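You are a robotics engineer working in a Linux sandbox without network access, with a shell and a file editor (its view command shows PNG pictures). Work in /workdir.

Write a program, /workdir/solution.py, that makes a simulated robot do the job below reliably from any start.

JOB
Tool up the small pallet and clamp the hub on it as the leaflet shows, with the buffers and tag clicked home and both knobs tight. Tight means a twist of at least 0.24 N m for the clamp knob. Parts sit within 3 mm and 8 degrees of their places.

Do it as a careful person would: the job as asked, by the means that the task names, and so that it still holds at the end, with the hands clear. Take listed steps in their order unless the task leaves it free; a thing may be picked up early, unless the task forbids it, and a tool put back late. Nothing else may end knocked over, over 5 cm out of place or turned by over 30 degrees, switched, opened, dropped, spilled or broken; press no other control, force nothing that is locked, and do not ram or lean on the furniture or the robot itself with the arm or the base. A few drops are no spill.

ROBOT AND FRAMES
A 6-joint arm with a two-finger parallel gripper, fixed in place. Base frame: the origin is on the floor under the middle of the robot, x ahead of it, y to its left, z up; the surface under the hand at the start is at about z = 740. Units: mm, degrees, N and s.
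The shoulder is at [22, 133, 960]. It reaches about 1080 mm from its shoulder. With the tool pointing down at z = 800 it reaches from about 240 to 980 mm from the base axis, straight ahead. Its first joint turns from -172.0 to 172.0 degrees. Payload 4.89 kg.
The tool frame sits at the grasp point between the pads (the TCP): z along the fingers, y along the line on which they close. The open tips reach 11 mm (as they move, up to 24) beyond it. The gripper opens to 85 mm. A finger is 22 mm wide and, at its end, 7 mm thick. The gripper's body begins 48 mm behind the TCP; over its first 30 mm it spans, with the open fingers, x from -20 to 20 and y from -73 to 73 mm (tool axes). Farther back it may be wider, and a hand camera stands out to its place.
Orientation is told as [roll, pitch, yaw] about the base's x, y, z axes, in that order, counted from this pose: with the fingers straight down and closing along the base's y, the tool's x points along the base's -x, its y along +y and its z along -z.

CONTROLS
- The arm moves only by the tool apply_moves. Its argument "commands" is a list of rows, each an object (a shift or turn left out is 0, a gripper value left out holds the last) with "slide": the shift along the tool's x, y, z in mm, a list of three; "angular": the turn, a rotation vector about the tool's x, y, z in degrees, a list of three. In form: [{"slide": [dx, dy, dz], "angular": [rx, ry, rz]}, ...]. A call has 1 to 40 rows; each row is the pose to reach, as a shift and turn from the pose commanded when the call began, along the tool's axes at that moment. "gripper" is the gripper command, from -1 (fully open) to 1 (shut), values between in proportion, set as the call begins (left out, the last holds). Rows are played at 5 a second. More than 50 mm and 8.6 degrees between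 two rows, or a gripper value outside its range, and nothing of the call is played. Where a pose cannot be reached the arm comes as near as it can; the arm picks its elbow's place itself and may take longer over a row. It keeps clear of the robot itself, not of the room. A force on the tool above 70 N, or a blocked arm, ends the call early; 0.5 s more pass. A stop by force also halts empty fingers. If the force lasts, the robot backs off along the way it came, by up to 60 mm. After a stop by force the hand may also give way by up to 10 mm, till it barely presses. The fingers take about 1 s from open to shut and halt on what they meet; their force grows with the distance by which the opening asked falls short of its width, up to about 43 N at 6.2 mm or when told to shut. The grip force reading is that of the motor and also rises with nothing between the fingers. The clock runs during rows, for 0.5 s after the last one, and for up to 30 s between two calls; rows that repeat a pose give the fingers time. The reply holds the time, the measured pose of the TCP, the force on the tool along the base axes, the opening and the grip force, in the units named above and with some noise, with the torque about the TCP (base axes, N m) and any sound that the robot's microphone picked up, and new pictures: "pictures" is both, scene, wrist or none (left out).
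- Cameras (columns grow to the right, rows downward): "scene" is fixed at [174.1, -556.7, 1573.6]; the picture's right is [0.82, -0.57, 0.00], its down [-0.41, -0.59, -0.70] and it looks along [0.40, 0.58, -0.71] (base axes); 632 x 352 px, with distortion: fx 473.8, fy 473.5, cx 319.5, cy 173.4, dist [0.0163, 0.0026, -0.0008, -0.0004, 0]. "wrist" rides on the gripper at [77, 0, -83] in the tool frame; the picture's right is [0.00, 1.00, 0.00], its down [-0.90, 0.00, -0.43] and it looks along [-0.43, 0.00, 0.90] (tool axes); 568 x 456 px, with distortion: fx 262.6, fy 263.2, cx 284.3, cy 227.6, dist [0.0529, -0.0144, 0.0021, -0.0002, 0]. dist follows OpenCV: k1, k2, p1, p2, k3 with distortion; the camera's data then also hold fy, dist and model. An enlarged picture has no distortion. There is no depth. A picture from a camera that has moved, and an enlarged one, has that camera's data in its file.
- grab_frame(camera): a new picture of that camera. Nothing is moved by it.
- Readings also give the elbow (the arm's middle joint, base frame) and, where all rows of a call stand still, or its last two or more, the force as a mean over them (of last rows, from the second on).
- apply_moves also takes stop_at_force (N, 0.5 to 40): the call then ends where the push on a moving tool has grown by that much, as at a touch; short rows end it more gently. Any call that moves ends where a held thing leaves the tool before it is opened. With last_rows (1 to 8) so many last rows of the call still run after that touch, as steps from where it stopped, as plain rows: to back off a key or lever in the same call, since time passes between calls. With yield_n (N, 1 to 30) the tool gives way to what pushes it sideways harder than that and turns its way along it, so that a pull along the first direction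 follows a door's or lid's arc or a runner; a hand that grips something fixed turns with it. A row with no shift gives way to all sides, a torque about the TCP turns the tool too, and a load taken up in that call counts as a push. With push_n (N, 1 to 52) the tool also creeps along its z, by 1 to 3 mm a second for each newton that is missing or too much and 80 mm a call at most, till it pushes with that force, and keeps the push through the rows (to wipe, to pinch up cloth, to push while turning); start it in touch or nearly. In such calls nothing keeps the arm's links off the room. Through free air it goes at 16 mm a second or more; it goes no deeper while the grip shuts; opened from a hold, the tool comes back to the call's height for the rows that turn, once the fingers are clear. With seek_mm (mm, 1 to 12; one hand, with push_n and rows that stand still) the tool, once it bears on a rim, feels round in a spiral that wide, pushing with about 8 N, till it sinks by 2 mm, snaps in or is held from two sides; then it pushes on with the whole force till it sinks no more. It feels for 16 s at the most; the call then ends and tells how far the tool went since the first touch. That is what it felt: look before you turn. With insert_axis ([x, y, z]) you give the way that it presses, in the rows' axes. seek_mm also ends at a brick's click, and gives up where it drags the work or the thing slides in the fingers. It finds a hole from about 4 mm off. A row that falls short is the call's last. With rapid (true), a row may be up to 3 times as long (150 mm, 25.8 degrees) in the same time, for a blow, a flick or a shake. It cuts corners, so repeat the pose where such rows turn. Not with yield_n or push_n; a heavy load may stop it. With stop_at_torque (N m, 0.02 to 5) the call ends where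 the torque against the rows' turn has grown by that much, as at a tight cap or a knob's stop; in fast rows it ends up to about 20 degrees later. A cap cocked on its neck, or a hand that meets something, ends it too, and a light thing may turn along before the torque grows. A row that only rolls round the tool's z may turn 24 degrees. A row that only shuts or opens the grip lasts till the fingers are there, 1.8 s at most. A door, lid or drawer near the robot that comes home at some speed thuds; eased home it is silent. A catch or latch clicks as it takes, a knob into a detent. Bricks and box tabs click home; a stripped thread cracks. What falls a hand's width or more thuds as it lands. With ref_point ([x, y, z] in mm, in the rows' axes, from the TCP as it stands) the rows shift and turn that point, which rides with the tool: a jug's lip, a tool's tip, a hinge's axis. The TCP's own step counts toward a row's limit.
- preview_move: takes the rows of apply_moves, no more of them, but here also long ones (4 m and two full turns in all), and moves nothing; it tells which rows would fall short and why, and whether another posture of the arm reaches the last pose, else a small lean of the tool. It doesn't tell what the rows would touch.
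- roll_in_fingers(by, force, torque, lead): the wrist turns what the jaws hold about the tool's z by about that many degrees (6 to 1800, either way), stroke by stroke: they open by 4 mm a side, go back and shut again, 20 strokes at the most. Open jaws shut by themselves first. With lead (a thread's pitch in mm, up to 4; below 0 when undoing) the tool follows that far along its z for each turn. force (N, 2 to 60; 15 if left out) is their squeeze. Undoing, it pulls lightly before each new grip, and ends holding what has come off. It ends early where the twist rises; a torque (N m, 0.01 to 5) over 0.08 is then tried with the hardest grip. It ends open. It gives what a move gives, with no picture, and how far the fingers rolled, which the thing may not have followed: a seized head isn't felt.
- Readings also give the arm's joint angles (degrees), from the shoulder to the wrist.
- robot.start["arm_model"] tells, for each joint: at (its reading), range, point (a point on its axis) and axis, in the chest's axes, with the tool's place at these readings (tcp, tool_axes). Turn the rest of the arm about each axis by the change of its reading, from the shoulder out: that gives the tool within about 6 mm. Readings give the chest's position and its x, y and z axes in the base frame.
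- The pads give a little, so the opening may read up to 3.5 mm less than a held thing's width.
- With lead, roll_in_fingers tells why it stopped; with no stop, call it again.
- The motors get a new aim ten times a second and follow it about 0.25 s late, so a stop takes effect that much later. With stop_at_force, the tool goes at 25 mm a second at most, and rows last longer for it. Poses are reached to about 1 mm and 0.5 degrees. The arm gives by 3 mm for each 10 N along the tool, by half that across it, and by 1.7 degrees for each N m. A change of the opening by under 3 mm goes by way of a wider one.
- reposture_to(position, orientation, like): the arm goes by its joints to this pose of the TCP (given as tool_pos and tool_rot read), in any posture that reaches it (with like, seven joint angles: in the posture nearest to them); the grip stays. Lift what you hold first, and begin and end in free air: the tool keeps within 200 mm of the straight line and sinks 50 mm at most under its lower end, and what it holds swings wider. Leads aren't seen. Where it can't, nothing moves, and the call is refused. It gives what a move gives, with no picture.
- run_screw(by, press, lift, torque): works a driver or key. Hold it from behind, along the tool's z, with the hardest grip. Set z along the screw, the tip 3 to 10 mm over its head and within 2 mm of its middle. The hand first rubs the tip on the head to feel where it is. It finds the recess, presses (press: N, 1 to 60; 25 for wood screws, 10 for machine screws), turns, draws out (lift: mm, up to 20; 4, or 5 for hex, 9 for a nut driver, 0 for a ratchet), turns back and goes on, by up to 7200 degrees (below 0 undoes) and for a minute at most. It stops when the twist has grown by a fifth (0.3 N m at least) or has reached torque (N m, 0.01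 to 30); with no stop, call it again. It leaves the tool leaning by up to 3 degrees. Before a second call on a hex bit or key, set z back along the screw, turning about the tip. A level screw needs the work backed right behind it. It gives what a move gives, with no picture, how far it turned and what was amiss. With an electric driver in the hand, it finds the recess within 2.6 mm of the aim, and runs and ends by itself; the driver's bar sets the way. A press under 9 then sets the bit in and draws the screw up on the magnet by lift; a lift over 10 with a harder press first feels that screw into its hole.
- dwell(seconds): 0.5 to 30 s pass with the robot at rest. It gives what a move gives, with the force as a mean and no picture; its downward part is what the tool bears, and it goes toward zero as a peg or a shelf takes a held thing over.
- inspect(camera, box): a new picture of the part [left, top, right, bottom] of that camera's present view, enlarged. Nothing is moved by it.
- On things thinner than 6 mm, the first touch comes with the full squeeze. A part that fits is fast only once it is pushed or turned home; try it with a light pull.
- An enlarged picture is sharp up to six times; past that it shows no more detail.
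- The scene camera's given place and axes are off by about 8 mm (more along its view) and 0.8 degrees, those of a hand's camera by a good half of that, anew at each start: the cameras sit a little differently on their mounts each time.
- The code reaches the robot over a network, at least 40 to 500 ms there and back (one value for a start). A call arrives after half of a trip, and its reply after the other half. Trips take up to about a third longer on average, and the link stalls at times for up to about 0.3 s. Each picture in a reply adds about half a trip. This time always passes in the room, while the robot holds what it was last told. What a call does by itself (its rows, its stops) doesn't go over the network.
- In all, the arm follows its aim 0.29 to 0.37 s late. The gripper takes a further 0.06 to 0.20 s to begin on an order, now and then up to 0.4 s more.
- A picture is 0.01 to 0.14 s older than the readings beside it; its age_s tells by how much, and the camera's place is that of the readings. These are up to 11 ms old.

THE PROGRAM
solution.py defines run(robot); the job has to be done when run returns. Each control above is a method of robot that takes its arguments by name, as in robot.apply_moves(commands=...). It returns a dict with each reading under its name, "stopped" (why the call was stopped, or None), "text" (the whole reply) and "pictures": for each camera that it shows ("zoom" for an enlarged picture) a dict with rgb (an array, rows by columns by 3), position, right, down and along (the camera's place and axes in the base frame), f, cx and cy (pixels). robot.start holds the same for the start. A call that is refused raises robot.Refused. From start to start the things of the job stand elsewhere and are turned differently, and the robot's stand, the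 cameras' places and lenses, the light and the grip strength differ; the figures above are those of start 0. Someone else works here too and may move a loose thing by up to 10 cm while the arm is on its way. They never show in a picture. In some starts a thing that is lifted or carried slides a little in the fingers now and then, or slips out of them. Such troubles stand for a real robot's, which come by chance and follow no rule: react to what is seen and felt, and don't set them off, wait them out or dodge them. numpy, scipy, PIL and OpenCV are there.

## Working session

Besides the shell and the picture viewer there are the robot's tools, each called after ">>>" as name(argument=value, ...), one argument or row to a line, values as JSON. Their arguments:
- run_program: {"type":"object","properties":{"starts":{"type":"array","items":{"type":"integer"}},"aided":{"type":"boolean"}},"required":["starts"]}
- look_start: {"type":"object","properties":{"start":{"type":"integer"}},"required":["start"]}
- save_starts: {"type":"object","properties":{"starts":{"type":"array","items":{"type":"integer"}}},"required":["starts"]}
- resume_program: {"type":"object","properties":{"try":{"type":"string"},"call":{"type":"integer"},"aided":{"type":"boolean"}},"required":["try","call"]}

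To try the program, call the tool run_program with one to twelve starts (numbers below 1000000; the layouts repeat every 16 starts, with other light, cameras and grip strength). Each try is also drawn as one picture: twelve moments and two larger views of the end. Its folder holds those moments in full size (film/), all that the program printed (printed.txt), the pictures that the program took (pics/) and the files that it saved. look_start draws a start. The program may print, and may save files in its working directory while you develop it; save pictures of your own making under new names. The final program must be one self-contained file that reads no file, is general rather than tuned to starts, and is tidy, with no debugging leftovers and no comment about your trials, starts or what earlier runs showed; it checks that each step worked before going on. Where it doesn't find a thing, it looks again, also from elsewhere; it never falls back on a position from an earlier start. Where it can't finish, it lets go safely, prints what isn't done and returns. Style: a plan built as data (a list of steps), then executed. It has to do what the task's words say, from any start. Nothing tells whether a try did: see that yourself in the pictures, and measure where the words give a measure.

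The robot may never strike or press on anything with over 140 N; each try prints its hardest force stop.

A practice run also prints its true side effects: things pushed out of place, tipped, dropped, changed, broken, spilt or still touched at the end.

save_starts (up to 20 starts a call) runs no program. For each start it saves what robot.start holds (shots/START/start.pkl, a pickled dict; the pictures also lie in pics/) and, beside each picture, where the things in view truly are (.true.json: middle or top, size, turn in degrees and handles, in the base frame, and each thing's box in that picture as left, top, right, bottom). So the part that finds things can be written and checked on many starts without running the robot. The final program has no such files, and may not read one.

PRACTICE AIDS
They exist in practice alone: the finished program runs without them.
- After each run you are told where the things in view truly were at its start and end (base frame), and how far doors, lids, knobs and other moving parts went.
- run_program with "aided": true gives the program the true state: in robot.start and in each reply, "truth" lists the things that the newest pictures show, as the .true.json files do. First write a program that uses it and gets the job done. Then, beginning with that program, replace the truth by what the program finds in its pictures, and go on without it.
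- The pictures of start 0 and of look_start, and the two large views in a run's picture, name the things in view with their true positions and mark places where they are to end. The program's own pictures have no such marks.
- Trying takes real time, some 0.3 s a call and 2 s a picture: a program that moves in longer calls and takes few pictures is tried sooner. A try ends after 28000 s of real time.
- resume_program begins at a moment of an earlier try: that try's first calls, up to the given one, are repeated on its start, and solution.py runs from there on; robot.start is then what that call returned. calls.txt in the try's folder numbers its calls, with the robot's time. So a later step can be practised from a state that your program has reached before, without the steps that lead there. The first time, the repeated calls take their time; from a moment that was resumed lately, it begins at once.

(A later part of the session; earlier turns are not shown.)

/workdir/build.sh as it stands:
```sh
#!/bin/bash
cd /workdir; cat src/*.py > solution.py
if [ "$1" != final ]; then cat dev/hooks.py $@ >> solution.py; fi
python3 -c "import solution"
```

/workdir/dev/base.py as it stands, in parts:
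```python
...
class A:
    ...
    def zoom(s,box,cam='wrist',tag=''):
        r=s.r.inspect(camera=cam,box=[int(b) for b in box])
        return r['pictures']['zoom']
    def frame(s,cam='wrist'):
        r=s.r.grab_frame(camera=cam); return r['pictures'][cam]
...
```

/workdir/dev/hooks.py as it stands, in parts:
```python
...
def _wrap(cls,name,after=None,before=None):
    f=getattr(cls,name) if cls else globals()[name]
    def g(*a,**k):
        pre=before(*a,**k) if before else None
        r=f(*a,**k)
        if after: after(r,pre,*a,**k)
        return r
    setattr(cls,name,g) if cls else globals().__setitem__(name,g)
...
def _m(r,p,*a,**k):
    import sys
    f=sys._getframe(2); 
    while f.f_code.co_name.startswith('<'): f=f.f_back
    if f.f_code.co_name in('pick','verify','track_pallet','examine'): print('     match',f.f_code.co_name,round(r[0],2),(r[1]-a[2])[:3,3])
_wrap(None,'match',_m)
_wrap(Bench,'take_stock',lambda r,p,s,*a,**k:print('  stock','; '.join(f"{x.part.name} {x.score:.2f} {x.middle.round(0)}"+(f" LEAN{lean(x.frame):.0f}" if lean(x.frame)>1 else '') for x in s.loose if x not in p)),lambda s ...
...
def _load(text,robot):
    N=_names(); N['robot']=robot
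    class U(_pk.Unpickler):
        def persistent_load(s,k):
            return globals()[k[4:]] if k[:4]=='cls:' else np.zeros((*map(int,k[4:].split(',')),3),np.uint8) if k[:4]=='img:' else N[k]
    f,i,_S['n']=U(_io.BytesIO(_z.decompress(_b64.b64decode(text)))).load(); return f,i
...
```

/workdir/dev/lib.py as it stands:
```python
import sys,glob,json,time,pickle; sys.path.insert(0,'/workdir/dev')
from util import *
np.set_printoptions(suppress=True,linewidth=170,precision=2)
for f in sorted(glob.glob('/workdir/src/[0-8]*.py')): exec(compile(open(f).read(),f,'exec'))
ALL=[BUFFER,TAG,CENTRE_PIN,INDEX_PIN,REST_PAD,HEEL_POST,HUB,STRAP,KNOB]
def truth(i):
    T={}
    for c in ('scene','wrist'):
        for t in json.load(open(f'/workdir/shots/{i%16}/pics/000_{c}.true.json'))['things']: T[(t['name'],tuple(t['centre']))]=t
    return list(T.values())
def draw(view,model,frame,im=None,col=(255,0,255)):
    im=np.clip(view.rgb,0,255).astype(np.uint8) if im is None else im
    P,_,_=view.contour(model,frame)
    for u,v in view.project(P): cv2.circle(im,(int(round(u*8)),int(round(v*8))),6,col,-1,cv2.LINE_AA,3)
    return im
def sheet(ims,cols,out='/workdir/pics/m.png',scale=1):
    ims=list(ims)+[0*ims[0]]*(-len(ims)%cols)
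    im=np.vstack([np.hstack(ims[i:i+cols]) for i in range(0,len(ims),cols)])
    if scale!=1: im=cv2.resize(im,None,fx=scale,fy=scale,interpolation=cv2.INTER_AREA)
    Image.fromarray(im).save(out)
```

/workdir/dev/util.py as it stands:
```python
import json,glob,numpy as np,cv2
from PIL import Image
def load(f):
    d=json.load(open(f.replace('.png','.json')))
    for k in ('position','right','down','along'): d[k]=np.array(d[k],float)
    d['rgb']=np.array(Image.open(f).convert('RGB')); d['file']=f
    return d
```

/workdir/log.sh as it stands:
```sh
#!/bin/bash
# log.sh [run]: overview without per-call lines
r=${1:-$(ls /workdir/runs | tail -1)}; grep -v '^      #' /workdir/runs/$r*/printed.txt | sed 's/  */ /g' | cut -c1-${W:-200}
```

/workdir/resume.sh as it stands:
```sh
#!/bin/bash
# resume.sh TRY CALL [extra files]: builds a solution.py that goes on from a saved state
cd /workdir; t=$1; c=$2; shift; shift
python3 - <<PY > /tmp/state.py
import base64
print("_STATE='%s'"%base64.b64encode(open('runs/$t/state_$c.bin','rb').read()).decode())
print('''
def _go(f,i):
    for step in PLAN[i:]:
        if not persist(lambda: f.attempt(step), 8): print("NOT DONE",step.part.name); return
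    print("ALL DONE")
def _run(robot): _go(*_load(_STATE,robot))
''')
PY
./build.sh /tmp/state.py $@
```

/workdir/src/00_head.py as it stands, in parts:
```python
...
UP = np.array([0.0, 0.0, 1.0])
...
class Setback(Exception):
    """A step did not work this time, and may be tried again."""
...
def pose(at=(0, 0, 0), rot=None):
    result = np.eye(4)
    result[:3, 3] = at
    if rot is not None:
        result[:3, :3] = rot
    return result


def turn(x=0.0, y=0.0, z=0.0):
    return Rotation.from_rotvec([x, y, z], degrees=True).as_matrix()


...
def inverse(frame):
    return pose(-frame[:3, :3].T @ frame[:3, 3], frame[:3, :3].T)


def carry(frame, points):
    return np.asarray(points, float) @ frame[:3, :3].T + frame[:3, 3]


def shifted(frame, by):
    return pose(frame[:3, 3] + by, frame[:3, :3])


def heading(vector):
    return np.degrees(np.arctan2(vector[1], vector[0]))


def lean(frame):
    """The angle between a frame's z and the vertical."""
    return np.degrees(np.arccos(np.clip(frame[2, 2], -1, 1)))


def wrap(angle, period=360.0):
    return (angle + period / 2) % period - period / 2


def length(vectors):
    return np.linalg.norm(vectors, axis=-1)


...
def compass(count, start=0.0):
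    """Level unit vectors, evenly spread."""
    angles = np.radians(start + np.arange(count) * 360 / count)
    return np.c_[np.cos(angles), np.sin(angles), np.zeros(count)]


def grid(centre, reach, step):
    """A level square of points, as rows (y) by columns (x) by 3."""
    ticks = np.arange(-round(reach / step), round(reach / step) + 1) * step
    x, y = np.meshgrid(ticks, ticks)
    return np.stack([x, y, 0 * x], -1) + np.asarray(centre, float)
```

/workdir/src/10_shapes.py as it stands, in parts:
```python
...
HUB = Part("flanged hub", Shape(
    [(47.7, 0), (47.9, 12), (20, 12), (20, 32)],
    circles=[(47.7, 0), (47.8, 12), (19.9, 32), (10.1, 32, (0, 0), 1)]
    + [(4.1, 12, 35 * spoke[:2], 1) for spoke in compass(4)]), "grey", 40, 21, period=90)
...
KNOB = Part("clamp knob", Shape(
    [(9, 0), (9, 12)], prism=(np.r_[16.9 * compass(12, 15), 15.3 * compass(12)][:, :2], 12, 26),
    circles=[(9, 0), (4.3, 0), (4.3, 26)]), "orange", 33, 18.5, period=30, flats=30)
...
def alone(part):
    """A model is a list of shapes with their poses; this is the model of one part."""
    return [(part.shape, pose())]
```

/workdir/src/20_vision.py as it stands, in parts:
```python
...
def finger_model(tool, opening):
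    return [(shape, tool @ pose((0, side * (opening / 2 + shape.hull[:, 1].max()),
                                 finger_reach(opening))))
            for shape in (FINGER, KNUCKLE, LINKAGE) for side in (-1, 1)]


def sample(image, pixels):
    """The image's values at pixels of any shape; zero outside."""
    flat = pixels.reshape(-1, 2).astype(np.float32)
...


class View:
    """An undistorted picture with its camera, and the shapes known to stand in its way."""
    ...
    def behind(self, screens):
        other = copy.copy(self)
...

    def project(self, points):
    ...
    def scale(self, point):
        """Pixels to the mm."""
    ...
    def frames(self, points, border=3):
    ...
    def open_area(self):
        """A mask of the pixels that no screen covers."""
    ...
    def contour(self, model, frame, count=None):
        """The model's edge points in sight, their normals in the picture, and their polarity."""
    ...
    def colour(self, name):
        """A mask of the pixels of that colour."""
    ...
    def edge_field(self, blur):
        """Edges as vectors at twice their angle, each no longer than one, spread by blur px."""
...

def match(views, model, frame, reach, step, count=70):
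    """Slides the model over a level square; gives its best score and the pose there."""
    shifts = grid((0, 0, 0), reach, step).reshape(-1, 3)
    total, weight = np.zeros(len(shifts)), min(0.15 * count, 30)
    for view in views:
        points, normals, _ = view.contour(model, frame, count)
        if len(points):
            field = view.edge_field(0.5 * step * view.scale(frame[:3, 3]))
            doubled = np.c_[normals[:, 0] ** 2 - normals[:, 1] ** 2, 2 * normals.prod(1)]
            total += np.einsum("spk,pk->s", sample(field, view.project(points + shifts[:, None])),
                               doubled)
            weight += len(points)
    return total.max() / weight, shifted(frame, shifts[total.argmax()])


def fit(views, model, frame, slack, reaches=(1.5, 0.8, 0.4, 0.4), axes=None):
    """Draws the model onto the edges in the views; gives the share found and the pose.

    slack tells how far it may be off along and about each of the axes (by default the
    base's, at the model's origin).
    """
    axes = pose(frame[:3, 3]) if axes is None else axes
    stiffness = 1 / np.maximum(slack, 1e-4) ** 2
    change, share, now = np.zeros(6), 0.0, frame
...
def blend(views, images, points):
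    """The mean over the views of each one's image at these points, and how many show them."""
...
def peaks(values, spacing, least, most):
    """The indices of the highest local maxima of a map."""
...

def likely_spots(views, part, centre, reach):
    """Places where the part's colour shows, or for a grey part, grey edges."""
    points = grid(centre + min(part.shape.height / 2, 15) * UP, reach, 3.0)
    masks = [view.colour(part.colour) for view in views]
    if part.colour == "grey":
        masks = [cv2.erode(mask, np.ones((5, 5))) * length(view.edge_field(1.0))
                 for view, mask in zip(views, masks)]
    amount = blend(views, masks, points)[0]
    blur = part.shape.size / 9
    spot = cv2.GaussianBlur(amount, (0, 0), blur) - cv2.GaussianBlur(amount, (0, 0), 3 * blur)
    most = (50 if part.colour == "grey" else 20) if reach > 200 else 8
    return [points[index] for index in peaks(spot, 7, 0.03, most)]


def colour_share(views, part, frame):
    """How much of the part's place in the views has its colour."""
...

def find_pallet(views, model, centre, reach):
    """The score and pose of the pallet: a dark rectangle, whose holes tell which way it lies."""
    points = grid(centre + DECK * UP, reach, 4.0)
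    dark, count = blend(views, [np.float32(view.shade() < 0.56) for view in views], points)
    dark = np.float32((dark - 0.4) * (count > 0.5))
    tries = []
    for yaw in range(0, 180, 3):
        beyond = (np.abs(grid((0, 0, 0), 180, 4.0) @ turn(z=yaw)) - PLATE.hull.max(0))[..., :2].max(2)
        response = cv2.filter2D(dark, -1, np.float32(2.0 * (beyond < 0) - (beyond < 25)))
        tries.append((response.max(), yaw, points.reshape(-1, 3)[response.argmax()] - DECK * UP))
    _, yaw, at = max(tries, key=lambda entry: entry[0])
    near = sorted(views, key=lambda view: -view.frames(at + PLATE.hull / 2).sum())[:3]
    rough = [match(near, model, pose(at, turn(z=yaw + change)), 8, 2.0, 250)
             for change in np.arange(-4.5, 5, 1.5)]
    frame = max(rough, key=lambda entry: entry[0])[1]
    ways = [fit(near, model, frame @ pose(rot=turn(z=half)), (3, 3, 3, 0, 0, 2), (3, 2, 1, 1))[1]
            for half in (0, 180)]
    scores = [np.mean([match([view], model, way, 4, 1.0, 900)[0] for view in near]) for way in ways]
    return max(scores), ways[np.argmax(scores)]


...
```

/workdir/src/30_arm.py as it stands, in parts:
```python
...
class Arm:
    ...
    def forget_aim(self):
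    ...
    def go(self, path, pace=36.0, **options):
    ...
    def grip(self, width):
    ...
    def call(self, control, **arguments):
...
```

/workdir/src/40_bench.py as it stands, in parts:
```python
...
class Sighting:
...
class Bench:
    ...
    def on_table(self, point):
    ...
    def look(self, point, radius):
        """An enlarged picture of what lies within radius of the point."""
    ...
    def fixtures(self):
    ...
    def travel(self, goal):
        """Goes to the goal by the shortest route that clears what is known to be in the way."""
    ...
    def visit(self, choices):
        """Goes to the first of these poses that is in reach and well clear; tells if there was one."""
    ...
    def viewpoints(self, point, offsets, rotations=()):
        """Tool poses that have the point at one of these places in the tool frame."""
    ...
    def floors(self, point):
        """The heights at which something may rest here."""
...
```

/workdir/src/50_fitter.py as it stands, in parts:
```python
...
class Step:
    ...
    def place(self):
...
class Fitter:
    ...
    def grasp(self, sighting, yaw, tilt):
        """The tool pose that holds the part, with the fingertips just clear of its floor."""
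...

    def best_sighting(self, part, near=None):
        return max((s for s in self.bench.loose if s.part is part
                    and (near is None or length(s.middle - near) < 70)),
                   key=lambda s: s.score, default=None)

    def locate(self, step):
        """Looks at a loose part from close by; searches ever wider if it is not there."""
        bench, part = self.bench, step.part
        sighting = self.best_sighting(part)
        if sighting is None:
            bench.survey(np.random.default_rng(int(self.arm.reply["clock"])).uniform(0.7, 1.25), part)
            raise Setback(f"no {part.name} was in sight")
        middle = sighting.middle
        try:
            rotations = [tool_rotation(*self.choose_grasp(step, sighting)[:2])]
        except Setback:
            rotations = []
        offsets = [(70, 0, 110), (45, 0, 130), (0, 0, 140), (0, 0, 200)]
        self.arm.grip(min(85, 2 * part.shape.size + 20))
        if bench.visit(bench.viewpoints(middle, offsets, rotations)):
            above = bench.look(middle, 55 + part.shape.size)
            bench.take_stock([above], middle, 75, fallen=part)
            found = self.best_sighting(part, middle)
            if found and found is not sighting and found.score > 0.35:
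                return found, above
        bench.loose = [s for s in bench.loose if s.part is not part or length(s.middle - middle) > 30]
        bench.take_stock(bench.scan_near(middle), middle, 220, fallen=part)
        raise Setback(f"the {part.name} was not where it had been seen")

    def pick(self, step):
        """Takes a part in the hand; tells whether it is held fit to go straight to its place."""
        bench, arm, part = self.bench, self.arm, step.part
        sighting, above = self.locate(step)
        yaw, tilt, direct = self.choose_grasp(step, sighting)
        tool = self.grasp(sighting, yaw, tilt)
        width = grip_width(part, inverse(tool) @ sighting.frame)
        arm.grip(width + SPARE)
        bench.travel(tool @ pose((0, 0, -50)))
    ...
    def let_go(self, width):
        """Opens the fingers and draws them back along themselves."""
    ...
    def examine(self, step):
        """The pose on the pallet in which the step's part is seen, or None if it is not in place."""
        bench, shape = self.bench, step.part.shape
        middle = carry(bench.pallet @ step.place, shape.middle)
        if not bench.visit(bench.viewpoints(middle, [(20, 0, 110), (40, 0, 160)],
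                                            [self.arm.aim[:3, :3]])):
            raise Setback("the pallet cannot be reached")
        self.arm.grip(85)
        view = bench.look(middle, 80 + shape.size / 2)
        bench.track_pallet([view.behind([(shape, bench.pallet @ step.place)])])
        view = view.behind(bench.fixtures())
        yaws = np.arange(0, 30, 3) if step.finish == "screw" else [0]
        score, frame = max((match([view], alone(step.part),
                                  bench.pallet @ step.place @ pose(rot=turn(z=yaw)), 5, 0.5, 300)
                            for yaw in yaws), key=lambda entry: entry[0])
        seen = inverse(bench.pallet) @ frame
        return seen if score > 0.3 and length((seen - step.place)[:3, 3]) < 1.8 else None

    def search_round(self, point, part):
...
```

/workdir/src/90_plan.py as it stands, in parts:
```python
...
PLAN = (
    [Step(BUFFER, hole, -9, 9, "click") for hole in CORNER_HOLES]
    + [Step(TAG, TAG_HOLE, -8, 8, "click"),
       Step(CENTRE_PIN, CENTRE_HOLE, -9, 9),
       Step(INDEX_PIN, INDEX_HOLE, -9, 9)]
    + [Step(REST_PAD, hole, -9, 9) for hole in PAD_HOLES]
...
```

View /workdir/pics/m.png

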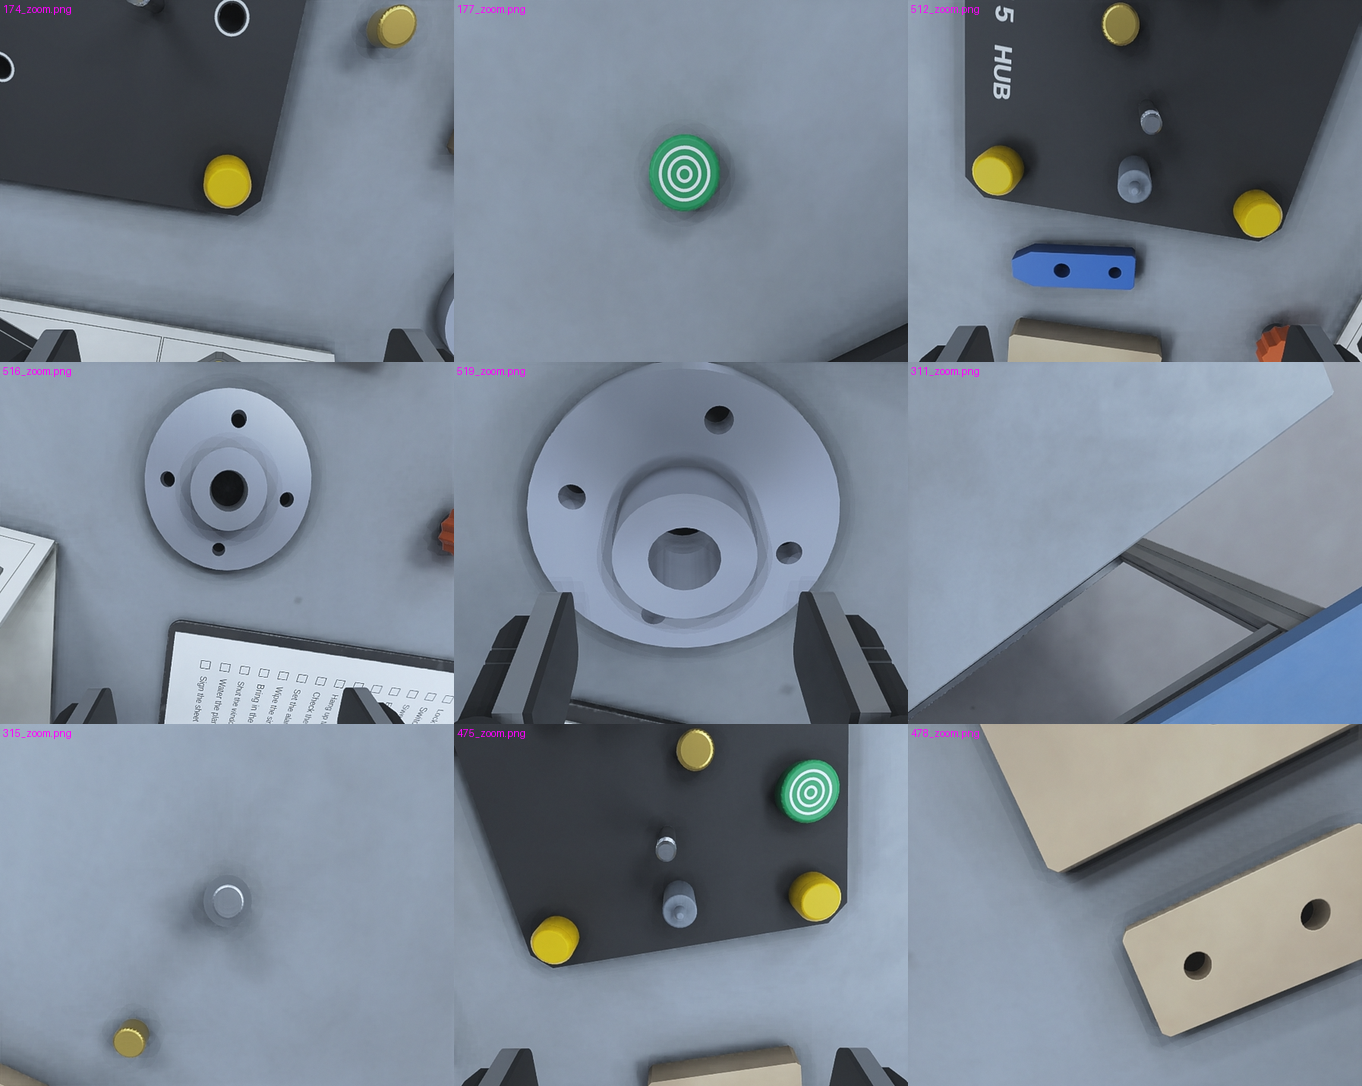

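```bash
cd /workdir && cat >> dev/lib.py <<'EOF'
exec(open('/workdir/src/90_plan.py').read())
import re,io,zlib
def rundir(r): return glob.glob(f'/workdir/runs/{r}*')[0]
def state(r,call=None):
    N={'robot':None}
    for k,v in list(globals().items()):
        if isinstance(v,Part): N[k]=v; N[k+'.shape']=v.shape
        elif isinstance(v,Shape): N[k]=v
    for i,st in enumerate(PLAN): N[f'PLAN{i}']=st
    class U(pickle.Unpickler):
        def persistent_load(s,k): return globals()[k[4:]] if k[:4]=='cls:' else np.zeros((*map(int,k[4:].split(',')),3),np.uint8) if k[:4]=='img:' else N[k]
    cs=sorted(int(re.findall(r'state_(\d+)',f)[0]) for f in glob.glob(rundir(r)+'/state_*'))
    c=max([x for x in cs if x<=call] or cs[:1]) if call else cs[0]
    return U(io.BytesIO(zlib.decompress(open(rundir(r)+f'/state_{c}.bin','rb').read()))).load()[0]
def views_of(r,lo,hi=None,bench=None):
    d=rundir(r); b=bench or state(r,lo).bench; txt=open(d+'/printed.txt').read(); V=[]; op=85
    fs=sorted(glob.glob(d+'/pics/*zoom.png'),key=lambda f:int(f.split('/')[-1].split('_')[0]))
    for l in txt.split('\n'):
        m=re.search(r'#\d+ t.* o ([\d.]+)',l)
        if m: op=float(m[1])
        m=re.search(r'#(\d+) pic(\d+)',l)
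        if m and lo<=int(m[1])<=(hi or lo):
            v=View(load(fs[int(m[2])-1]),b.mount,b.tint); v.tool=v.given@inverse(b.camera_in_tool); v.screens=finger_model(v.tool,op); V.append(v)
    return V
EOF
python3 - <<'EOF'
exec(open('/workdir/dev/lib.py').read())
b=state('011',467).bench; V=views_of('011',470,473); s=[x for x in b.loose if x.part is HUB][0]
print(s.frame[:3,3],heading(s.frame[:3,0]),b.floors(s.middle))
for v in V:
    for st,c in ((2,50),(0.8,200),(0.5,200)):
        r=match([v],alone(HUB),s.frame,4,st,c); print(st,round(r[0],2),r[1][:3,3],colour_share([v],HUB,r[1]))
print(likely_spots(V[:1],HUB,b.on_table(s.middle),75))
print([ (round(lean(l)),l[2,3].round(1)) for p in ALL for l in p.shape.lies])
sheet([draw(v,alone(HUB),s.frame) for v in V]+[np.uint8(255*np.dstack([V[0].colour('grey')]*3))],3,scale=0.7)
EOF
```

```text
[779.67 344.64 741.42] 3.0000000000000004 [741.42]
2 0.82 [779.67 344.64 741.42] 1.0
0.8 0.84 [779.67 345.44 741.42] 1.0
0.5 0.86 [780.17 345.14 741.42] 1.0
2 0.78 [779.67 344.64 741.42] 1.0
0.8 0.8 [779.67 344.64 741.42] 1.0
0.5 0.81 [780.17 344.64 741.42] 1.0
[array([812.67, 341.64, 756.42])]
[(180, np.float64(27.0)), (90, np.float64(11.0)), (51, np.float64(2.5)), (180, np.float64(21.0)), (90, np.float64(13.0)), (46, np.float64(3.6)), (90, np.float64(9.5)), (180, np.float64(46.0)), (90, np.float64(6.0)), (107, np.float64(12.4)), (180, np.float64(25.0)), (90, np.float64(8.0)), (65, np.float64(3.1)), (90, np.float64(8.0)), (180, np.float64(32.0)), (90, np.float64(11.9)), (180, np.float64(12.0)), (90, np.float64(16.3)), (180, np.float64(26.0)), (59, np.float64(7.7))]
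```

View /workdir/pics/m.png

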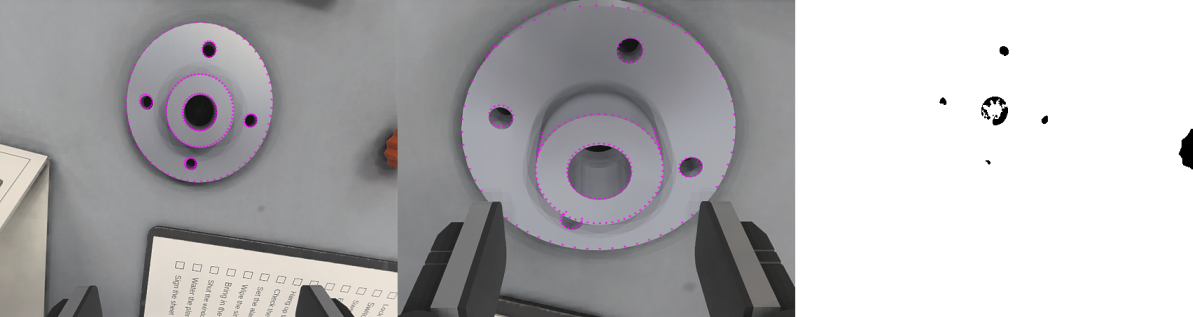

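```bash
cd /workdir && python3 - <<'EOF'
p='/workdir/src/20_vision.py'; s=open(p).read()
a=s.index("def match("); b=s.index("def fit(")
s=s[:a]+'''def score_map(views, model, frame, reach, step, count):
    """How well the model's edges agree with the views, over a level square of shifts."""
    shifts = grid((0, 0, 0), reach, step)
    total, weight = np.zeros(shifts.shape[:2]), min(0.15 * count, 30)
    for view in views:
        points, normals, _ = view.contour(model, frame, count)
        if len(points):
            field = view.edge_field(0.5 * step * view.scale(frame[:3, 3]))
            doubled = np.c_[normals[:, 0] ** 2 - normals[:, 1] ** 2, 2 * normals.prod(1)]
            total += np.einsum("yxpk,pk->yx", sample(field, view.project(points + shifts[:, :, None])),
                               doubled)
            weight += len(points)
    return total / weight


def match(views, model, frame, reach, step, count=70):
    """The best score within reach of the frame, and the pose there."""
    scores = score_map(views, model, frame, reach, step, count)
    return scores.max(), shifted(frame, grid((0, 0, 0), reach, step).reshape(-1, 3)[scores.argmax()])


def match_turned(views, part, frame, yaws, reach, step, count=200):
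    """As match, with the part also turned about its middle by each of the yaws."""
    middle = pose(carry(frame, part.shape.middle))
    yaws = yaws if part.period or abs(frame[2, 2]) < 0.99 else [0]
    return max((match(views, alone(part), middle @ pose(rot=turn(z=yaw)) @ inverse(middle) @ frame,
                      reach, step, count) for yaw in yaws), key=lambda entry: entry[0])


'''+s[b:]
a=s.index("def likely_spots("); b=s.index("def find_pallet(")
s=s[:a]+'''def nearest_views(views, point):
    return sorted((view for view in views if view.frames(point, 12)
                   and sample(view.open_area(), view.project(point[None]))[0] > 0.5),
                  key=lambda view: length(view.eye - point))[:4]


def coloured_spots(views, part, centre, reach):
    """Places where the part's colour shows, or for a grey part, grey edges."""
    points = grid(centre + 12 * UP, reach, 3.0)
    masks = [view.colour(part.colour) for view in views]
    if part.colour == "grey":
        masks = [cv2.erode(mask, np.ones((5, 5))) * length(view.edge_field(1.0))
                 for view, mask in zip(views, masks)]
    amount = blend(views, masks, points)[0]
    blur = part.shape.size / 9
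    spot = cv2.GaussianBlur(amount, (0, 0), blur) - cv2.GaussianBlur(amount, (0, 0), 3 * blur)
    return [points[index] for index in peaks(spot, 7, 0.03, 40 if part.colour == "grey" else 20)]


def outlined_spots(views, part, centre, reach):
    """Places where edges show that suit the part standing on the table."""
    tiles, rows = grid(centre, reach, 62.5), []
    for row in tiles:
        rows.append([score_map(nearest_views(views, tile + part.shape.middle)[:3], alone(part),
                               pose(tile), 30, 2.5, 50) for tile in row])
    scores = np.block(rows)
    points = grid(centre + 12 * UP, (len(scores) - 1) * 1.25, 2.5)
    return [points[index] for index in peaks(scores, 9, 0.15, 25)]


def colour_weight(views, part, frame):
    """One if the part's place in the views has its colour, else less."""
    points = carry(frame, np.vstack([share * part.width * compass(6) + part.waist * UP
                                     for share in (0.2, 0.3, 0.4)]))
    share = blend(views, [view.colour(part.colour) for view in views], points)[0].mean()
    return np.interp(share, (0.6, 0.85) if part.colour == "grey" else (0, 0.4), (0.2, 1))


def detect(views, part, centre, reach, rests, floors):
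    """Scored poses, best first, of the part resting in the given ways round about centre."""
    spots = outlined_spots(views, part, centre, reach) if part.colour == "grey" else []
    if not spots or len(rests) > 1:
        spots += coloured_spots(views, part, centre, reach)
    found = []
    for spot in spots:
        near, rough = nearest_views(views, spot), []
        for rest in rests if near else ():
            period = part.period if abs(rest[2, 2]) > 0.99 else 360
            base = shifted(rest, -carry(rest, part.shape.middle) * [1, 1, 0])
            rough += [match(near[:3], alone(part), pose((*spot[:2], floor), turn(z=yaw)) @ base,
                            6 + 0.4 * part.shape.size, 2.0, 50) for floor in floors(spot)
                      for yaw in np.arange(0, max(period, 1), 10 if period == 30 else 15)]
        for _, frame in sorted(rough, key=lambda entry: -entry[0])[:3]:
            score, frame = match_turned(near, part, frame, (-6, -3, 0, 3, 6), 2.4, 0.8)
            found.append((score * colour_weight(near, part, frame) * (1 - 0.1 * (lean(frame) > 5)),
                          frame))
    distinct = []
    for score, frame in sorted(found, key=lambda entry: -entry[0]):
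        middle = carry(frame, part.shape.middle)
        if all(length(middle - carry(other, part.shape.middle)) > 0.9 * part.width
               for _, other in distinct):
            distinct.append((score, frame))
    return distinct


'''+s[b:]
open(p,'w').write(s)

p='/workdir/src/50_fitter.py'; s=open(p).read()
old=s[s.index("        offsets = [(70, 0, 110)"):s.index("    def pick(")]
s=s.replace(old,'''        offsets = [(60, 0, 110), (35, 0, 130), (0, 0, 140), (0, 0, 200)]
        self.arm.grip(85)
        if bench.visit(bench.viewpoints(middle, offsets, rotations)):
            above = bench.look(middle, 35 + part.shape.size).behind(bench.fixtures()[1:])
            score, frame = match_turned([above], part, sighting.frame, (-8, -4, 0, 4, 8), 9, 0.75)
            if score * colour_weight([above], part, frame) > 0.33:
                sighting.frame = frame
                return sighting, above
        bench.loose.remove(sighting)
        self.search_round(middle, part)
        raise Setback(f"the {part.name} was not where it had been seen")

''')
s=s.replace('''        score, frame = max((match([view], alone(step.part),
                                  bench.pallet @ step.place @ pose(rot=turn(z=yaw)), 5, 0.5, 300)
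                            for yaw in yaws), key=lambda entry: entry[0])
''','''        score, frame = match_turned([view], step.part, bench.pallet @ step.place, yaws, 5, 0.5)
''')
old=s[s.index("    def best_sighting"):s.index("    def locate(")]
s=s.replace(old,'')
s=s.replace("sighting = self.best_sighting(part)","sighting = max((s for s in bench.loose if s.part is part), key=lambda s: s.score, default=None)")
open(p,'w').write(s)
p='/workdir/dev/hooks.py'; s=open(p).read()
s=s.replace("_wrap(None,'match',_m)","_wrap(None,'match',_m); _wrap(None,'match_turned',_m)").replace("('pick','verify',","('pick','locate',")
open(p,'w').write(s)
EOF
cat > dev/t_stock.py <<'EOF'
exec(open('/workdir/dev/lib.py').read())
r=sys.argv[1]; st=int(rundir(r).split('start')[1]); f=state(r); b=f.bench
V=views_of(r,1,41); print(len(V)); T=truth(st)
V=[v.behind(b.fixtures()[1:]) for v in V]
for part in ALL:
    t=time.time(); D=detect(V,part,b.on_table(b.centre),750,[pose()],b.floors); n=b.wanted.count(part)
    def tag(fr):
        x=min(T,key=lambda x:length(np.array(x['centre'][:2])-fr[:2,3])); d=length(np.array(x['centre'][:2])-fr[:2,3])
        return ('OK' if x['name']==part.name else x['name']) if d<8 else str(fr[:2,3].round(0))
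    print(f'{part.name} {time.time()-t:.1f}s',[f'{s:.2f} {tag(fr)}' for s,fr in D[:n+3]])
EOF
python3 dev/t_stock.py 011
```

```text
26
corner buffer 1.4s ['0.81 OK', '0.81 OK', '0.77 OK', '0.77 OK', '0.42 rest pad', '0.42 rest pad', '0.39 [ 603. -512.]']
data tag 0.4s ['0.88 OK']
centre pin 3.0s ['0.52 OK', '0.30 flanged hub', '0.28 heel post', '0.27 heel post']
index pin 0.4s ['0.61 OK', '0.11 [ 777. -149.]', '0.10 [771. 492.]']
rest pad 0.6s ['0.79 OK', '0.79 OK', '0.75 OK', '0.49 corner buffer', '0.49 corner buffer', '0.47 corner buffer']
heel post 2.3s ['0.55 OK', '0.50 OK', '0.28 [994. 233.]', '0.25 centre pin', '0.22 [399. 813.]']
flanged hub 5.7s ['0.89 OK', '0.21 [730. 612.]', '0.19 [ 897. -475.]', '0.14 [904. 548.]']
strap clamp 1.4s ['0.89 OK', '0.87 OK', '0.36 [ 875. -261.]', '0.36 [ 861. -528.]', '0.20 [1089. -276.]']
clamp knob 0.5s ['0.83 [ 776. -150.]', '0.81 [769. 492.]']
```

```bash
cd /workdir && ./resume.sh 011_start0 467 && ls -la solution.py
```

```text
-rw-r--r-- 1 agent agent 158933 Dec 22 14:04 solution.py
```

>>> resume_program(
  try="011_start0",
  call=467,
)

```text
start 0: the program ran to its end; ended at 1288 s after 124 calls; force stops 0; side effects: none; picture: runs/012_start0/film.png
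truly, at the start (base frame, mm): small pallet middle [660.0, 50.0, 773.0], turned -90.0 degrees; rest pad middle [542.0, 338.0, 752.0], turned -16.0 degrees; rest pad middle [726.0, 433.0, 752.0], turned -16.0 degrees; rest pad middle [651.0, 212.0, 752.0], turned 65.0 degrees; centre pin middle [462.0, 347.0, 763.0], turned 121.0 degrees; index pin middle [620.0, 480.0, 758.0], turned 41.0 degrees; heel post middle [740.0, -329.0, 762.0], turned 27.0 degrees; strap clamp middle [477.0, 156.0, 746.0], turned -38.0 degrees; heel post middle [705.0, -133.0, 762.0], turned 60.0 degrees; strap clamp middle [635.0, -116.0, 746.0], turned 7.0 degrees; flanged hub middle [781.0, 346.0, 756.0], turned -86.0 degrees; corner buffer middle [542.0, -95.0, 753.0], turned 65.0 degrees; corner buffer middle [815.0, -317.0, 753.0], turned -98.0 degrees; corner buffer middle [507.0, -180.0, 753.0], turned -40.0 degrees; corner buffer middle [814.0, -248.0, 753.0], turned -20.0 degrees; data tag middle [464.0, -74.0, 750.0], turned -127.0 degrees
truly, at the end (base frame, mm): small pallet middle [658.0, 49.0, 773.0], turned -90.0 degrees; rest pad middle [694.0, 49.0, 758.0], turned -46.0 degrees; rest pad middle [640.0, 17.0, 758.0], turned -25.0 degrees; centre pin middle [658.0, 49.0, 769.0], turned 52.0 degrees; index pin middle [623.0, 49.0, 764.0], turned 1.0 degrees; heel post middle [658.0, 145.0, 768.0], turned 177.0 degrees; strap clamp middle [658.0, 119.0, 789.0], turned 91.0 degrees; heel post middle [658.0, -47.0, 768.0], turned 0.0 degrees; strap clamp middle [659.0, -21.0, 789.0], turned -91.0 degrees; flanged hub middle [659.0, 49.0, 787.0], turned -90.0 degrees; corner buffer middle [591.0, -57.0, 760.0], turned -5.0 degrees; corner buffer middle [590.0, 155.0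, 760.0], turned 32.0 degrees; corner buffer middle [727.0, -57.0, 760.0], turned -50.0 degrees; corner buffer middle [726.0, 155.0, 760.0], turned 21.0 degrees; data tag middle [592.0, 105.0, 759.0], turned -97.0 degrees; clamp knob middle [658.0, 113.0, 808.0], turned -133.0 degrees
                                                                                                                                                                                                                                                                                                                                                                                                                                                                                                                                                                                                                                                                                                                                                                                                                                                                                                                                                                                                                                                                                                                                                                                                                                                                                                                                                                                                                                                                                                                                                                                                                                                                                                                                                                                                                                                                                                                                                                                                                                                                                                                                                                                                  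                                                                                                                                                                                                                                                                                                                                                                 calls 591 pics 35 cpu 6 real 512
```

```bash
cd /workdir && ./log.sh | grep -v 'track_pallet' | head -100; grep roll_ runs/012*/printed.txt | cut -c1-330
```

```text
== flanged hub (0, 0) call 467 t763.0 cpu1
 grasp [13. 0. 1.] r 798
 match locate 0.85 [0. 0.75 0. ]
 grasp [13. 0. 1.] r 798
 match pick 0.82 [ 0.5 -0.5 0. ]
 match pick 0.84 [0. 0. 0.]
 inhand 0.75 [ 0.32 -0.48 38.55] ax[-0.1 -0. ] yaw-169.9 exp [ 0.09 0.04 38.55] ax[-0.1 -0.1] yaw-169.9
 pallet [658.2 48.3 741.4] lean0.0 yaw-90.2
 pallet [658.1 48.4 741.3] lean0.0 yaw-90.1
 inhand 0.8 [ 0.35 -0.5 38.52] ax[-0.2 0. ] yaw-169.8 exp [ 0.32 -0.48 38.55] ax[-0.1 -0. ] yaw-169.9
 lower left -0.04 xy [0.12 0.16] []
 pallet [657.8 48.6 741.1] lean0.0 yaw-89.9
 match examine 0.87 [ 0. -0.5 0. ]
== strap clamp (-71, 0) call 490 t800.4 cpu2
 grasp [-39. 0. 1.] r 444
 match locate 0.78 [0. 0.75 0. ]
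 grasp [-39. 0. 1.] r 445
 match pick 0.79 [0. 0.5 0. ]
 match pick 0.82 [0. 0. 0.]
 inhand 0.76 [ 0.47 -0.49 26.49] ax[-0.1 0.1] yaw180.0 exp [-0.02 -0.01 26.4 ] ax[-0.1 0.1] yaw-180.0
 pallet [658.1 48.4 742.2] lean0.0 yaw-89.9
 pallet [658.2 48.4 742. ] lean0.0 yaw-89.9
 inhand 0.75 [ 0.72 -0.45 26.19] ax[-0.1 0.1] yaw180.0 exp [ 0.47 -0.49 26.49] ax[-0.1 0.1] yaw180.0
 lower left -1.33 xy [ 0.87 -0.16] []
 pallet [658.4 48.3 741.9] lean0.0 yaw-89.9
 match examine 0.77 [ 0. -1. 0.]
== strap clamp (71, 0) call 513 t838.9 cpu3
 grasp [9. 0. 1.] r 586
 match locate 0.75 [0. 0.75 0. ]
 grasp [9. 0. 1.] r 585
 match pick 0.67 [0. 0. 0.]
 match pick 0.8 [0. 0. 0.]
 inhand 0.74 [ 0.28 -0.51 26.4 ] ax[-0. 0.1] yaw-179.9 exp [ 0.14 -0.01 26.38] ax[-0. 0.1] yaw-180.0
 pallet [658.2 48.5 741.4] lean0.0 yaw-90.0
 pallet [658.6 48.5 741.3] lean0.0 yaw-90.1
 inhand 0.76 [ 0.25 -0.51 26.36] ax[0. 0.1] yaw-179.8 exp [ 0.28 -0.51 26.4 ] ax[-0. 0.1] yaw-179.9
 lower left 21.7 xy [-0.03 -0.47] []
 lower left -0.3 xy [0.67 0.63] []
 pallet [658.4 48.5 741.5] lean0.0 yaw-90.1
 match examine 0.77 [0. 0.5 0. ]
== clamp knob (-64, 0) call 539 t880.6 cpu4
 grasp [17. 0. 1.] r 863
 match locate 0.71 [0. 0.75 0. ]
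 grasp [17. 0. 1.] r 864
 match pick 0.71 [0. 0. 0.]
 match pick 0.72 [0. 0. 0.]
 inhand 0.67 [-0.11 -0.46 37.88] ax[-0. 0.1] yaw180.0 exp [ 0.31 -0.03 37.91] ax[-0.2 0.1] yaw180.0
 pallet [658.4 48.4 741.9] lean0.0 yaw-89.8
 pallet [658.3 48.4 741.7] lean0.0 yaw-89.9
 inhand 0.69 [ 0.12 -0.46 37.79] ax[-0.5 0.2] yaw179.9 exp [-0.11 -0.46 37.88] ax[-0. 0.1] yaw180.0
 lower left 6.12 xy [-0.05 0.1 ] []
 pallet [657.8 48.6 741.9] lean0.0 yaw-89.7
 match examine 0.68 [0. 0.5 0. ]
== clamp knob (64, 0) call 565 t1079.4 cpu5
 grasp [347. 0. 1.] r 732
 match locate 0.7 [0. 0.75 0. ]
 grasp [347. 0. 1.] r 732
 match pick 0.71 [0. 0. 0.]
 match pick 0.71 [0. 0. 0.]
 inhand 0.61 [ 0.76 -0.48 36.22] ax[-0.1 0.2] yaw150.0 exp [ 0.59 -0.06 36.21] ax[-0.1 0.2] yaw150.0
 pallet [658.3 48.9 742.5] lean0.0 yaw-89.9
 pallet [658.2 48.9 742.1] lean0.0 yaw-89.9
 inhand 0.68 [ 0.74 -0.48 36.47] ax[-0.5 0.2] yaw149.9 exp [ 0.76 -0.48 36.22] ax[-0.1 0.2] yaw150.0
 lower left 6.08 xy [0.14 0.45] []
 pallet [658.2 48.3 741.7] lean0.0 yaw-90.1
 match examine 0.7 [-0.5 0.5 0. ]
ALL DONE



 calls 591 pics 35 cpu 6 real 512
      #558 t978.9 roll_ 0 {'by': 1800, 'force': 25, 'torque': 0.35, 'lead': 1.25} [658.3, 113.3, 839.5] [0.3, 0.2, -150.0] F [0.2, 0.1, 0.2] Mz 0.0 o 49.1  {'fingers rolled': 1140.0, 'strokes': 7}
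      #559 t1045.5 roll_ 0 {'by': 1800, 'force': 25, 'torque': 0.35, 'lead': 1.25} [658.1, 113.5, 837.0] [0.2, -0.4, -150.3] F [0.5, -0.4, 0.3] Mz -0.01 o 49.1  {'fingers rolled': 900.0, 'strokes': 6}
      #560 t1072.7 roll_ 0 {'by': 1800, 'force': 25, 'torque': 0.35, 'lead': 1.25} [658.0, 113.5, 837.2] [-0.4, -0.3, -87.8] F [0.7, -1.1, -0.6] Mz 0.0 o 49.1 the twist at the wrist rose to the torque asked for {'fingers rolled': 129.0, 'strokes': 3}
      #584 t1172.8 roll_ 0 {'by': 1800, 'force': 25, 'torque': 0.35, 'lead': 1.25} [658.7, -14.6, 838.2] [0.3, -0.9, -170.0] F [-0.2, 0.0, 0.6] Mz 0.02 o 48.8  {'fingers rolled': 980.0, 'strokes': 6}
      #585 t1242.1 roll_ 0 {'by': 1800, 'force': 25, 'torque': 0.35, 'lead': 1.25} [658.5, -15.1, 835.3] [0.1, -0.7, -169.8] F [-0.4, -0.1, 0.5] Mz 0.02 o 48.8  {'fingers rolled': 900.0, 'strokes': 6}
      #586 t1280.8 roll_ 0 {'by': 1800, 'force': 25, 'torque': 0.35, 'lead': 1.25} [658.7, -14.9, 834.9] [-0.9, 0.0, -75.1] F [0.2, -1.0, -0.5] Mz -0.01 o 48.8 the twist at the wrist rose to the torque asked for {'fingers rolled': 305.0, 'strokes': 4}
```

View /workdir/runs/012_start0/film.png

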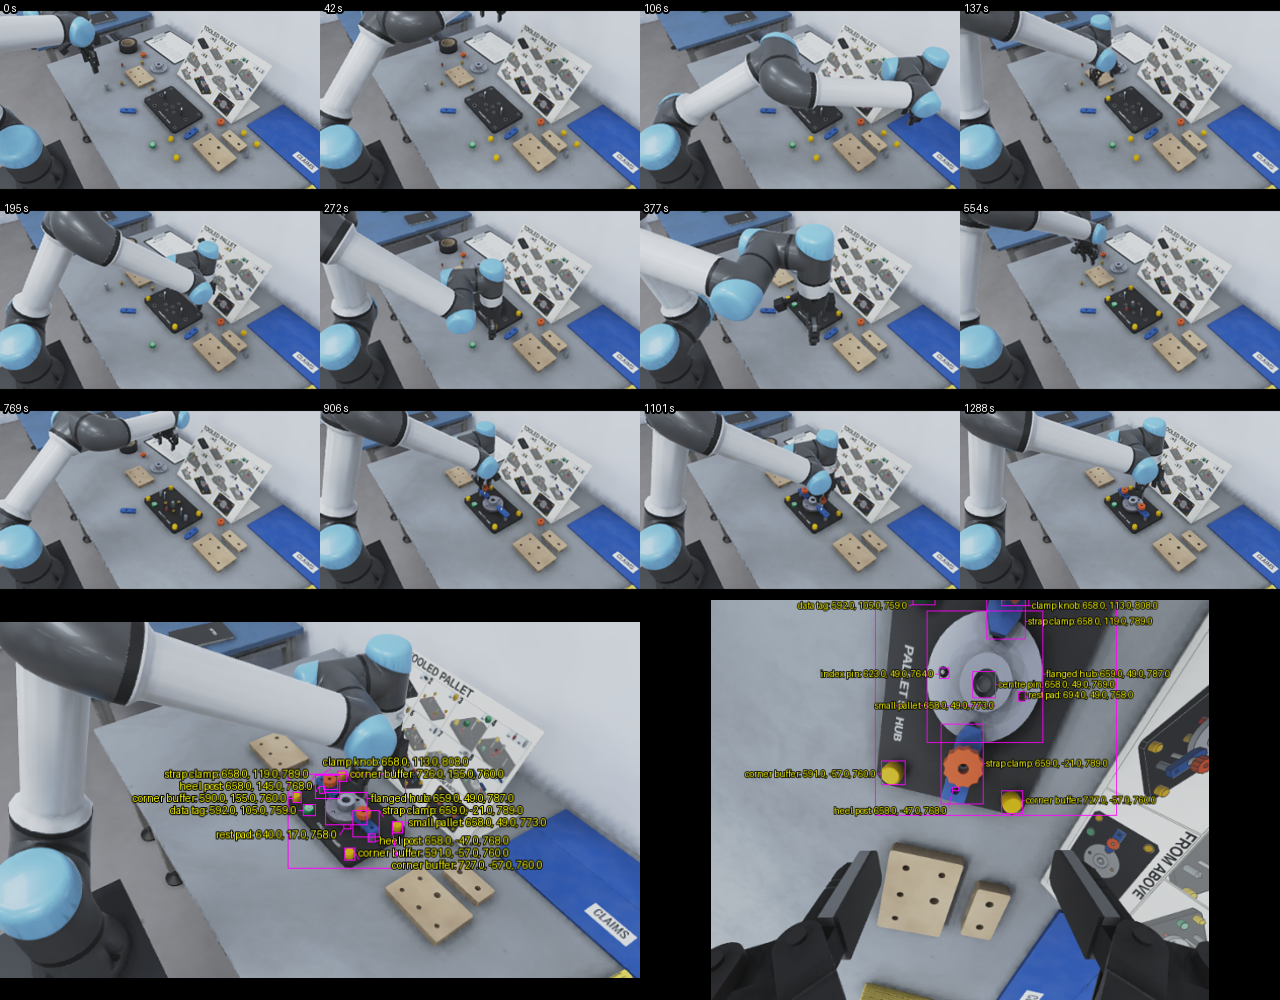

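```bash
cd /workdir && ls runs/012_start0 runs/012_start0/film; awk '/#555 /,/#565 /' runs/012*/printed.txt | sed 's/  */ /g' | cut -c1-170
```

```text
runs/012_start0:
calls.txt
film
film.png
pics
printed.txt
solution.py
state_467.bin
state_477.bin
state_490.bin
state_500.bin
state_513.bin
state_523.bin
state_539.bin
state_549.bin
state_565.bin
state_575.bin

runs/012_start0/film:
00_0s.png
01_42s.png
02_106s.png
03_137s.png
04_195s.png
05_272s.png
06_377s.png
07_554s.png
08_769s.png
09_906s.png
10_1101s.png
11_1288s.png
 #555 t905.5 apply 6 {'stop_at_force': 6} [657.7, 111.8, 851.9] [0.0, -0.1, 90.2] F [0.6, 0.2, -0.6] Mz -0.01 o 32.8 
 #556 t906.4 apply 1 {'stop_at_force': 6} [658.0, 112.6, 847.5] [0.0, -0.1, 90.3] F [0.2, 0.7, 0.0] Mz 0.0 o 32.8 
 #557 t908.3 apply 14 {'stop_at_force': 6} [658.1, 112.7, 841.7] [0.0, -0.2, 90.2] F [-0.2, 1.8, -1.0] Mz -0.02 o 32.8 stopped in row 6: the force on the tool changed by 
 lower left 6.12 xy [-0.05 0.1 ] []
 #558 t978.9 roll_ 0 {'by': 1800, 'force': 25, 'torque': 0.35, 'lead': 1.25} [658.3, 113.3, 839.5] [0.3, 0.2, -150.0] F [0.2, 0.1, 0.2] Mz 0.0 o 49.1 {'fingers rolled': 1
 #559 t1045.5 roll_ 0 {'by': 1800, 'force': 25, 'torque': 0.35, 'lead': 1.25} [658.1, 113.5, 837.0] [0.2, -0.4, -150.3] F [0.5, -0.4, 0.3] Mz -0.01 o 49.1 {'fingers rolle
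 #560 t1072.7 roll_ 0 {'by': 1800, 'force': 25, 'torque': 0.35, 'lead': 1.25} [658.0, 113.5, 837.2] [-0.4, -0.3, -87.8] F [0.7, -1.1, -0.6] Mz 0.0 o 49.1 the twist at the
 #561 t1073.8 apply 1 {'gripper': 0.04} [658.0, 113.5, 837.2] [-0.4, -0.3, -87.8] F [0.2, -0.1, 0.0] Mz 0.01 o 40.7 
 #562 t1076.0 apply 8 {} [657.6, 113.5, 882.3] [-0.4, -0.3, -87.8] F [0.2, -0.7, -0.6] Mz 0.01 o 40.7 
 #563 t1077.7 apply 5 {} [659.8, 92.7, 920.6] [-0.4, -0.3, -87.8] F [0.7, 0.6, -0.6] Mz 0.0 o 40.7 
 #564 t1079.4 apply 1 {'gripper': -1.0} [659.8, 92.7, 920.5] [-0.4, -0.3, -87.8] F [0.4, -0.7, 0.7] Mz -0.02 o 85.3 
 #565 pic28
```

```bash
cd /workdir && cat > dev/x_torque.py <<'EOF'
def _run(robot):
    f,i=_load(_STATE,robot); b=f.bench; arm=f.arm; b.held=None
    arm.call('dwell',seconds=0.5); arm.forget_aim()
    for st,sgn in ((PLAN[-1],1),(PLAN[-2],-1)):
        b.assembly=[x for x in b.assembly if x[0] is not KNOB.shape]
        seen=f.examine(st); s=Sighting(KNOB,b.pallet@pose(st.place[:3,3],seen[:3,:3]),1)
        yaw=wrap(heading(s.frame[:3,0]),30); tool=f.grasp(s,yaw,0)
        arm.grip(50); b.travel(shifted(tool,50*UP)); arm.go([tool],pace=5); arm.grip(0)
        out=[]
        for k in range(40):
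            arm.call('apply_moves',commands=[{'angular':[0,0,sgn*1.0]}]*3)
            r=arm.reply; out.append((round(r['tool_rot'][2]-yaw,1),r['moment'][2]))
            if abs(r['moment'][2])>0.8 or r.get('heard'): break
        print('RAMP',sgn,[(float(a),b_) for a,b_ in out],arm.sounds)
        arm.forget_aim(); f.let_go(50)
EOF
./resume.sh 012_start0 575 dev/x_torque.py
```

```text
(no output)
```

>>> resume_program(
  try="012_start0",
  call=591,
)

```text
start 0: the program ran to its end; ended at 1427 s after 99 calls; force stops 0; side effects: none; picture: runs/013_start0/film.png
truly, at the start (base frame, mm): small pallet middle [660.0, 50.0, 773.0], turned -90.0 degrees; rest pad middle [542.0, 338.0, 752.0], turned -16.0 degrees; rest pad middle [726.0, 433.0, 752.0], turned -16.0 degrees; rest pad middle [651.0, 212.0, 752.0], turned 65.0 degrees; centre pin middle [462.0, 347.0, 763.0], turned 121.0 degrees; index pin middle [620.0, 480.0, 758.0], turned 41.0 degrees; heel post middle [740.0, -329.0, 762.0], turned 27.0 degrees; strap clamp middle [477.0, 156.0, 746.0], turned -38.0 degrees; heel post middle [705.0, -133.0, 762.0], turned 60.0 degrees; strap clamp middle [635.0, -116.0, 746.0], turned 7.0 degrees; flanged hub middle [781.0, 346.0, 756.0], turned -86.0 degrees; corner buffer middle [542.0, -95.0, 753.0], turned 65.0 degrees; corner buffer middle [815.0, -317.0, 753.0], turned -98.0 degrees; corner buffer middle [507.0, -180.0, 753.0], turned -40.0 degrees; corner buffer middle [814.0, -248.0, 753.0], turned -20.0 degrees; data tag middle [464.0, -74.0, 750.0], turned -127.0 degrees
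truly, at the end (base frame, mm): small pallet middle [658.0, 49.0, 773.0], turned -90.0 degrees; rest pad middle [694.0, 49.0, 758.0], turned -46.0 degrees; centre pin middle [658.0, 49.0, 769.0], turned 51.0 degrees; index pin middle [623.0, 49.0, 764.0], turned 1.0 degrees; heel post middle [658.0, 144.0, 768.0], turned 176.0 degrees; strap clamp middle [658.0, 119.0, 789.0], turned 88.0 degrees; heel post middle [658.0, -47.0, 768.0], turned 1.0 degrees; strap clamp middle [658.0, -22.0, 789.0], turned -88.0 degrees; flanged hub middle [658.0, 49.0, 787.0], turned -90.0 degrees; corner buffer middle [591.0, -57.0, 760.0], turned -5.0 degrees; corner buffer middle [590.0, 155.0, 760.0], turned 32.0 degrees; corner buffer middle [727.0, -57.0, 760.0], turned -50.0 degrees; corner buffer middle [726.0, 155.0, 760.0], turned 21.0 degrees; data tag middle [592.0, 105.0, 759.0], turned -97.0 degrees; clamp knob middle [658.0, 113.0, 808.0], turned -95.0 degrees; clamp knob middle [659.0, -15.0, 808.0], turned 97.0 degrees
                                                                                                                                                                                                                                                                                                                                                                                                                                                                                                                                                                                                                                                                                                                                                                                                                                                                                                                                                                                                                                                                                                                                                                                                                                                                                                                                                                                                                  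                                                                                                                                                                                                                                                                                                                                                                                                                                                                                                                                                                                                                                                                                                                                                                                                                                                                                                                                                                                                                                                                                                                                                  calls 674 pics 2 cpu 2 real 289
```

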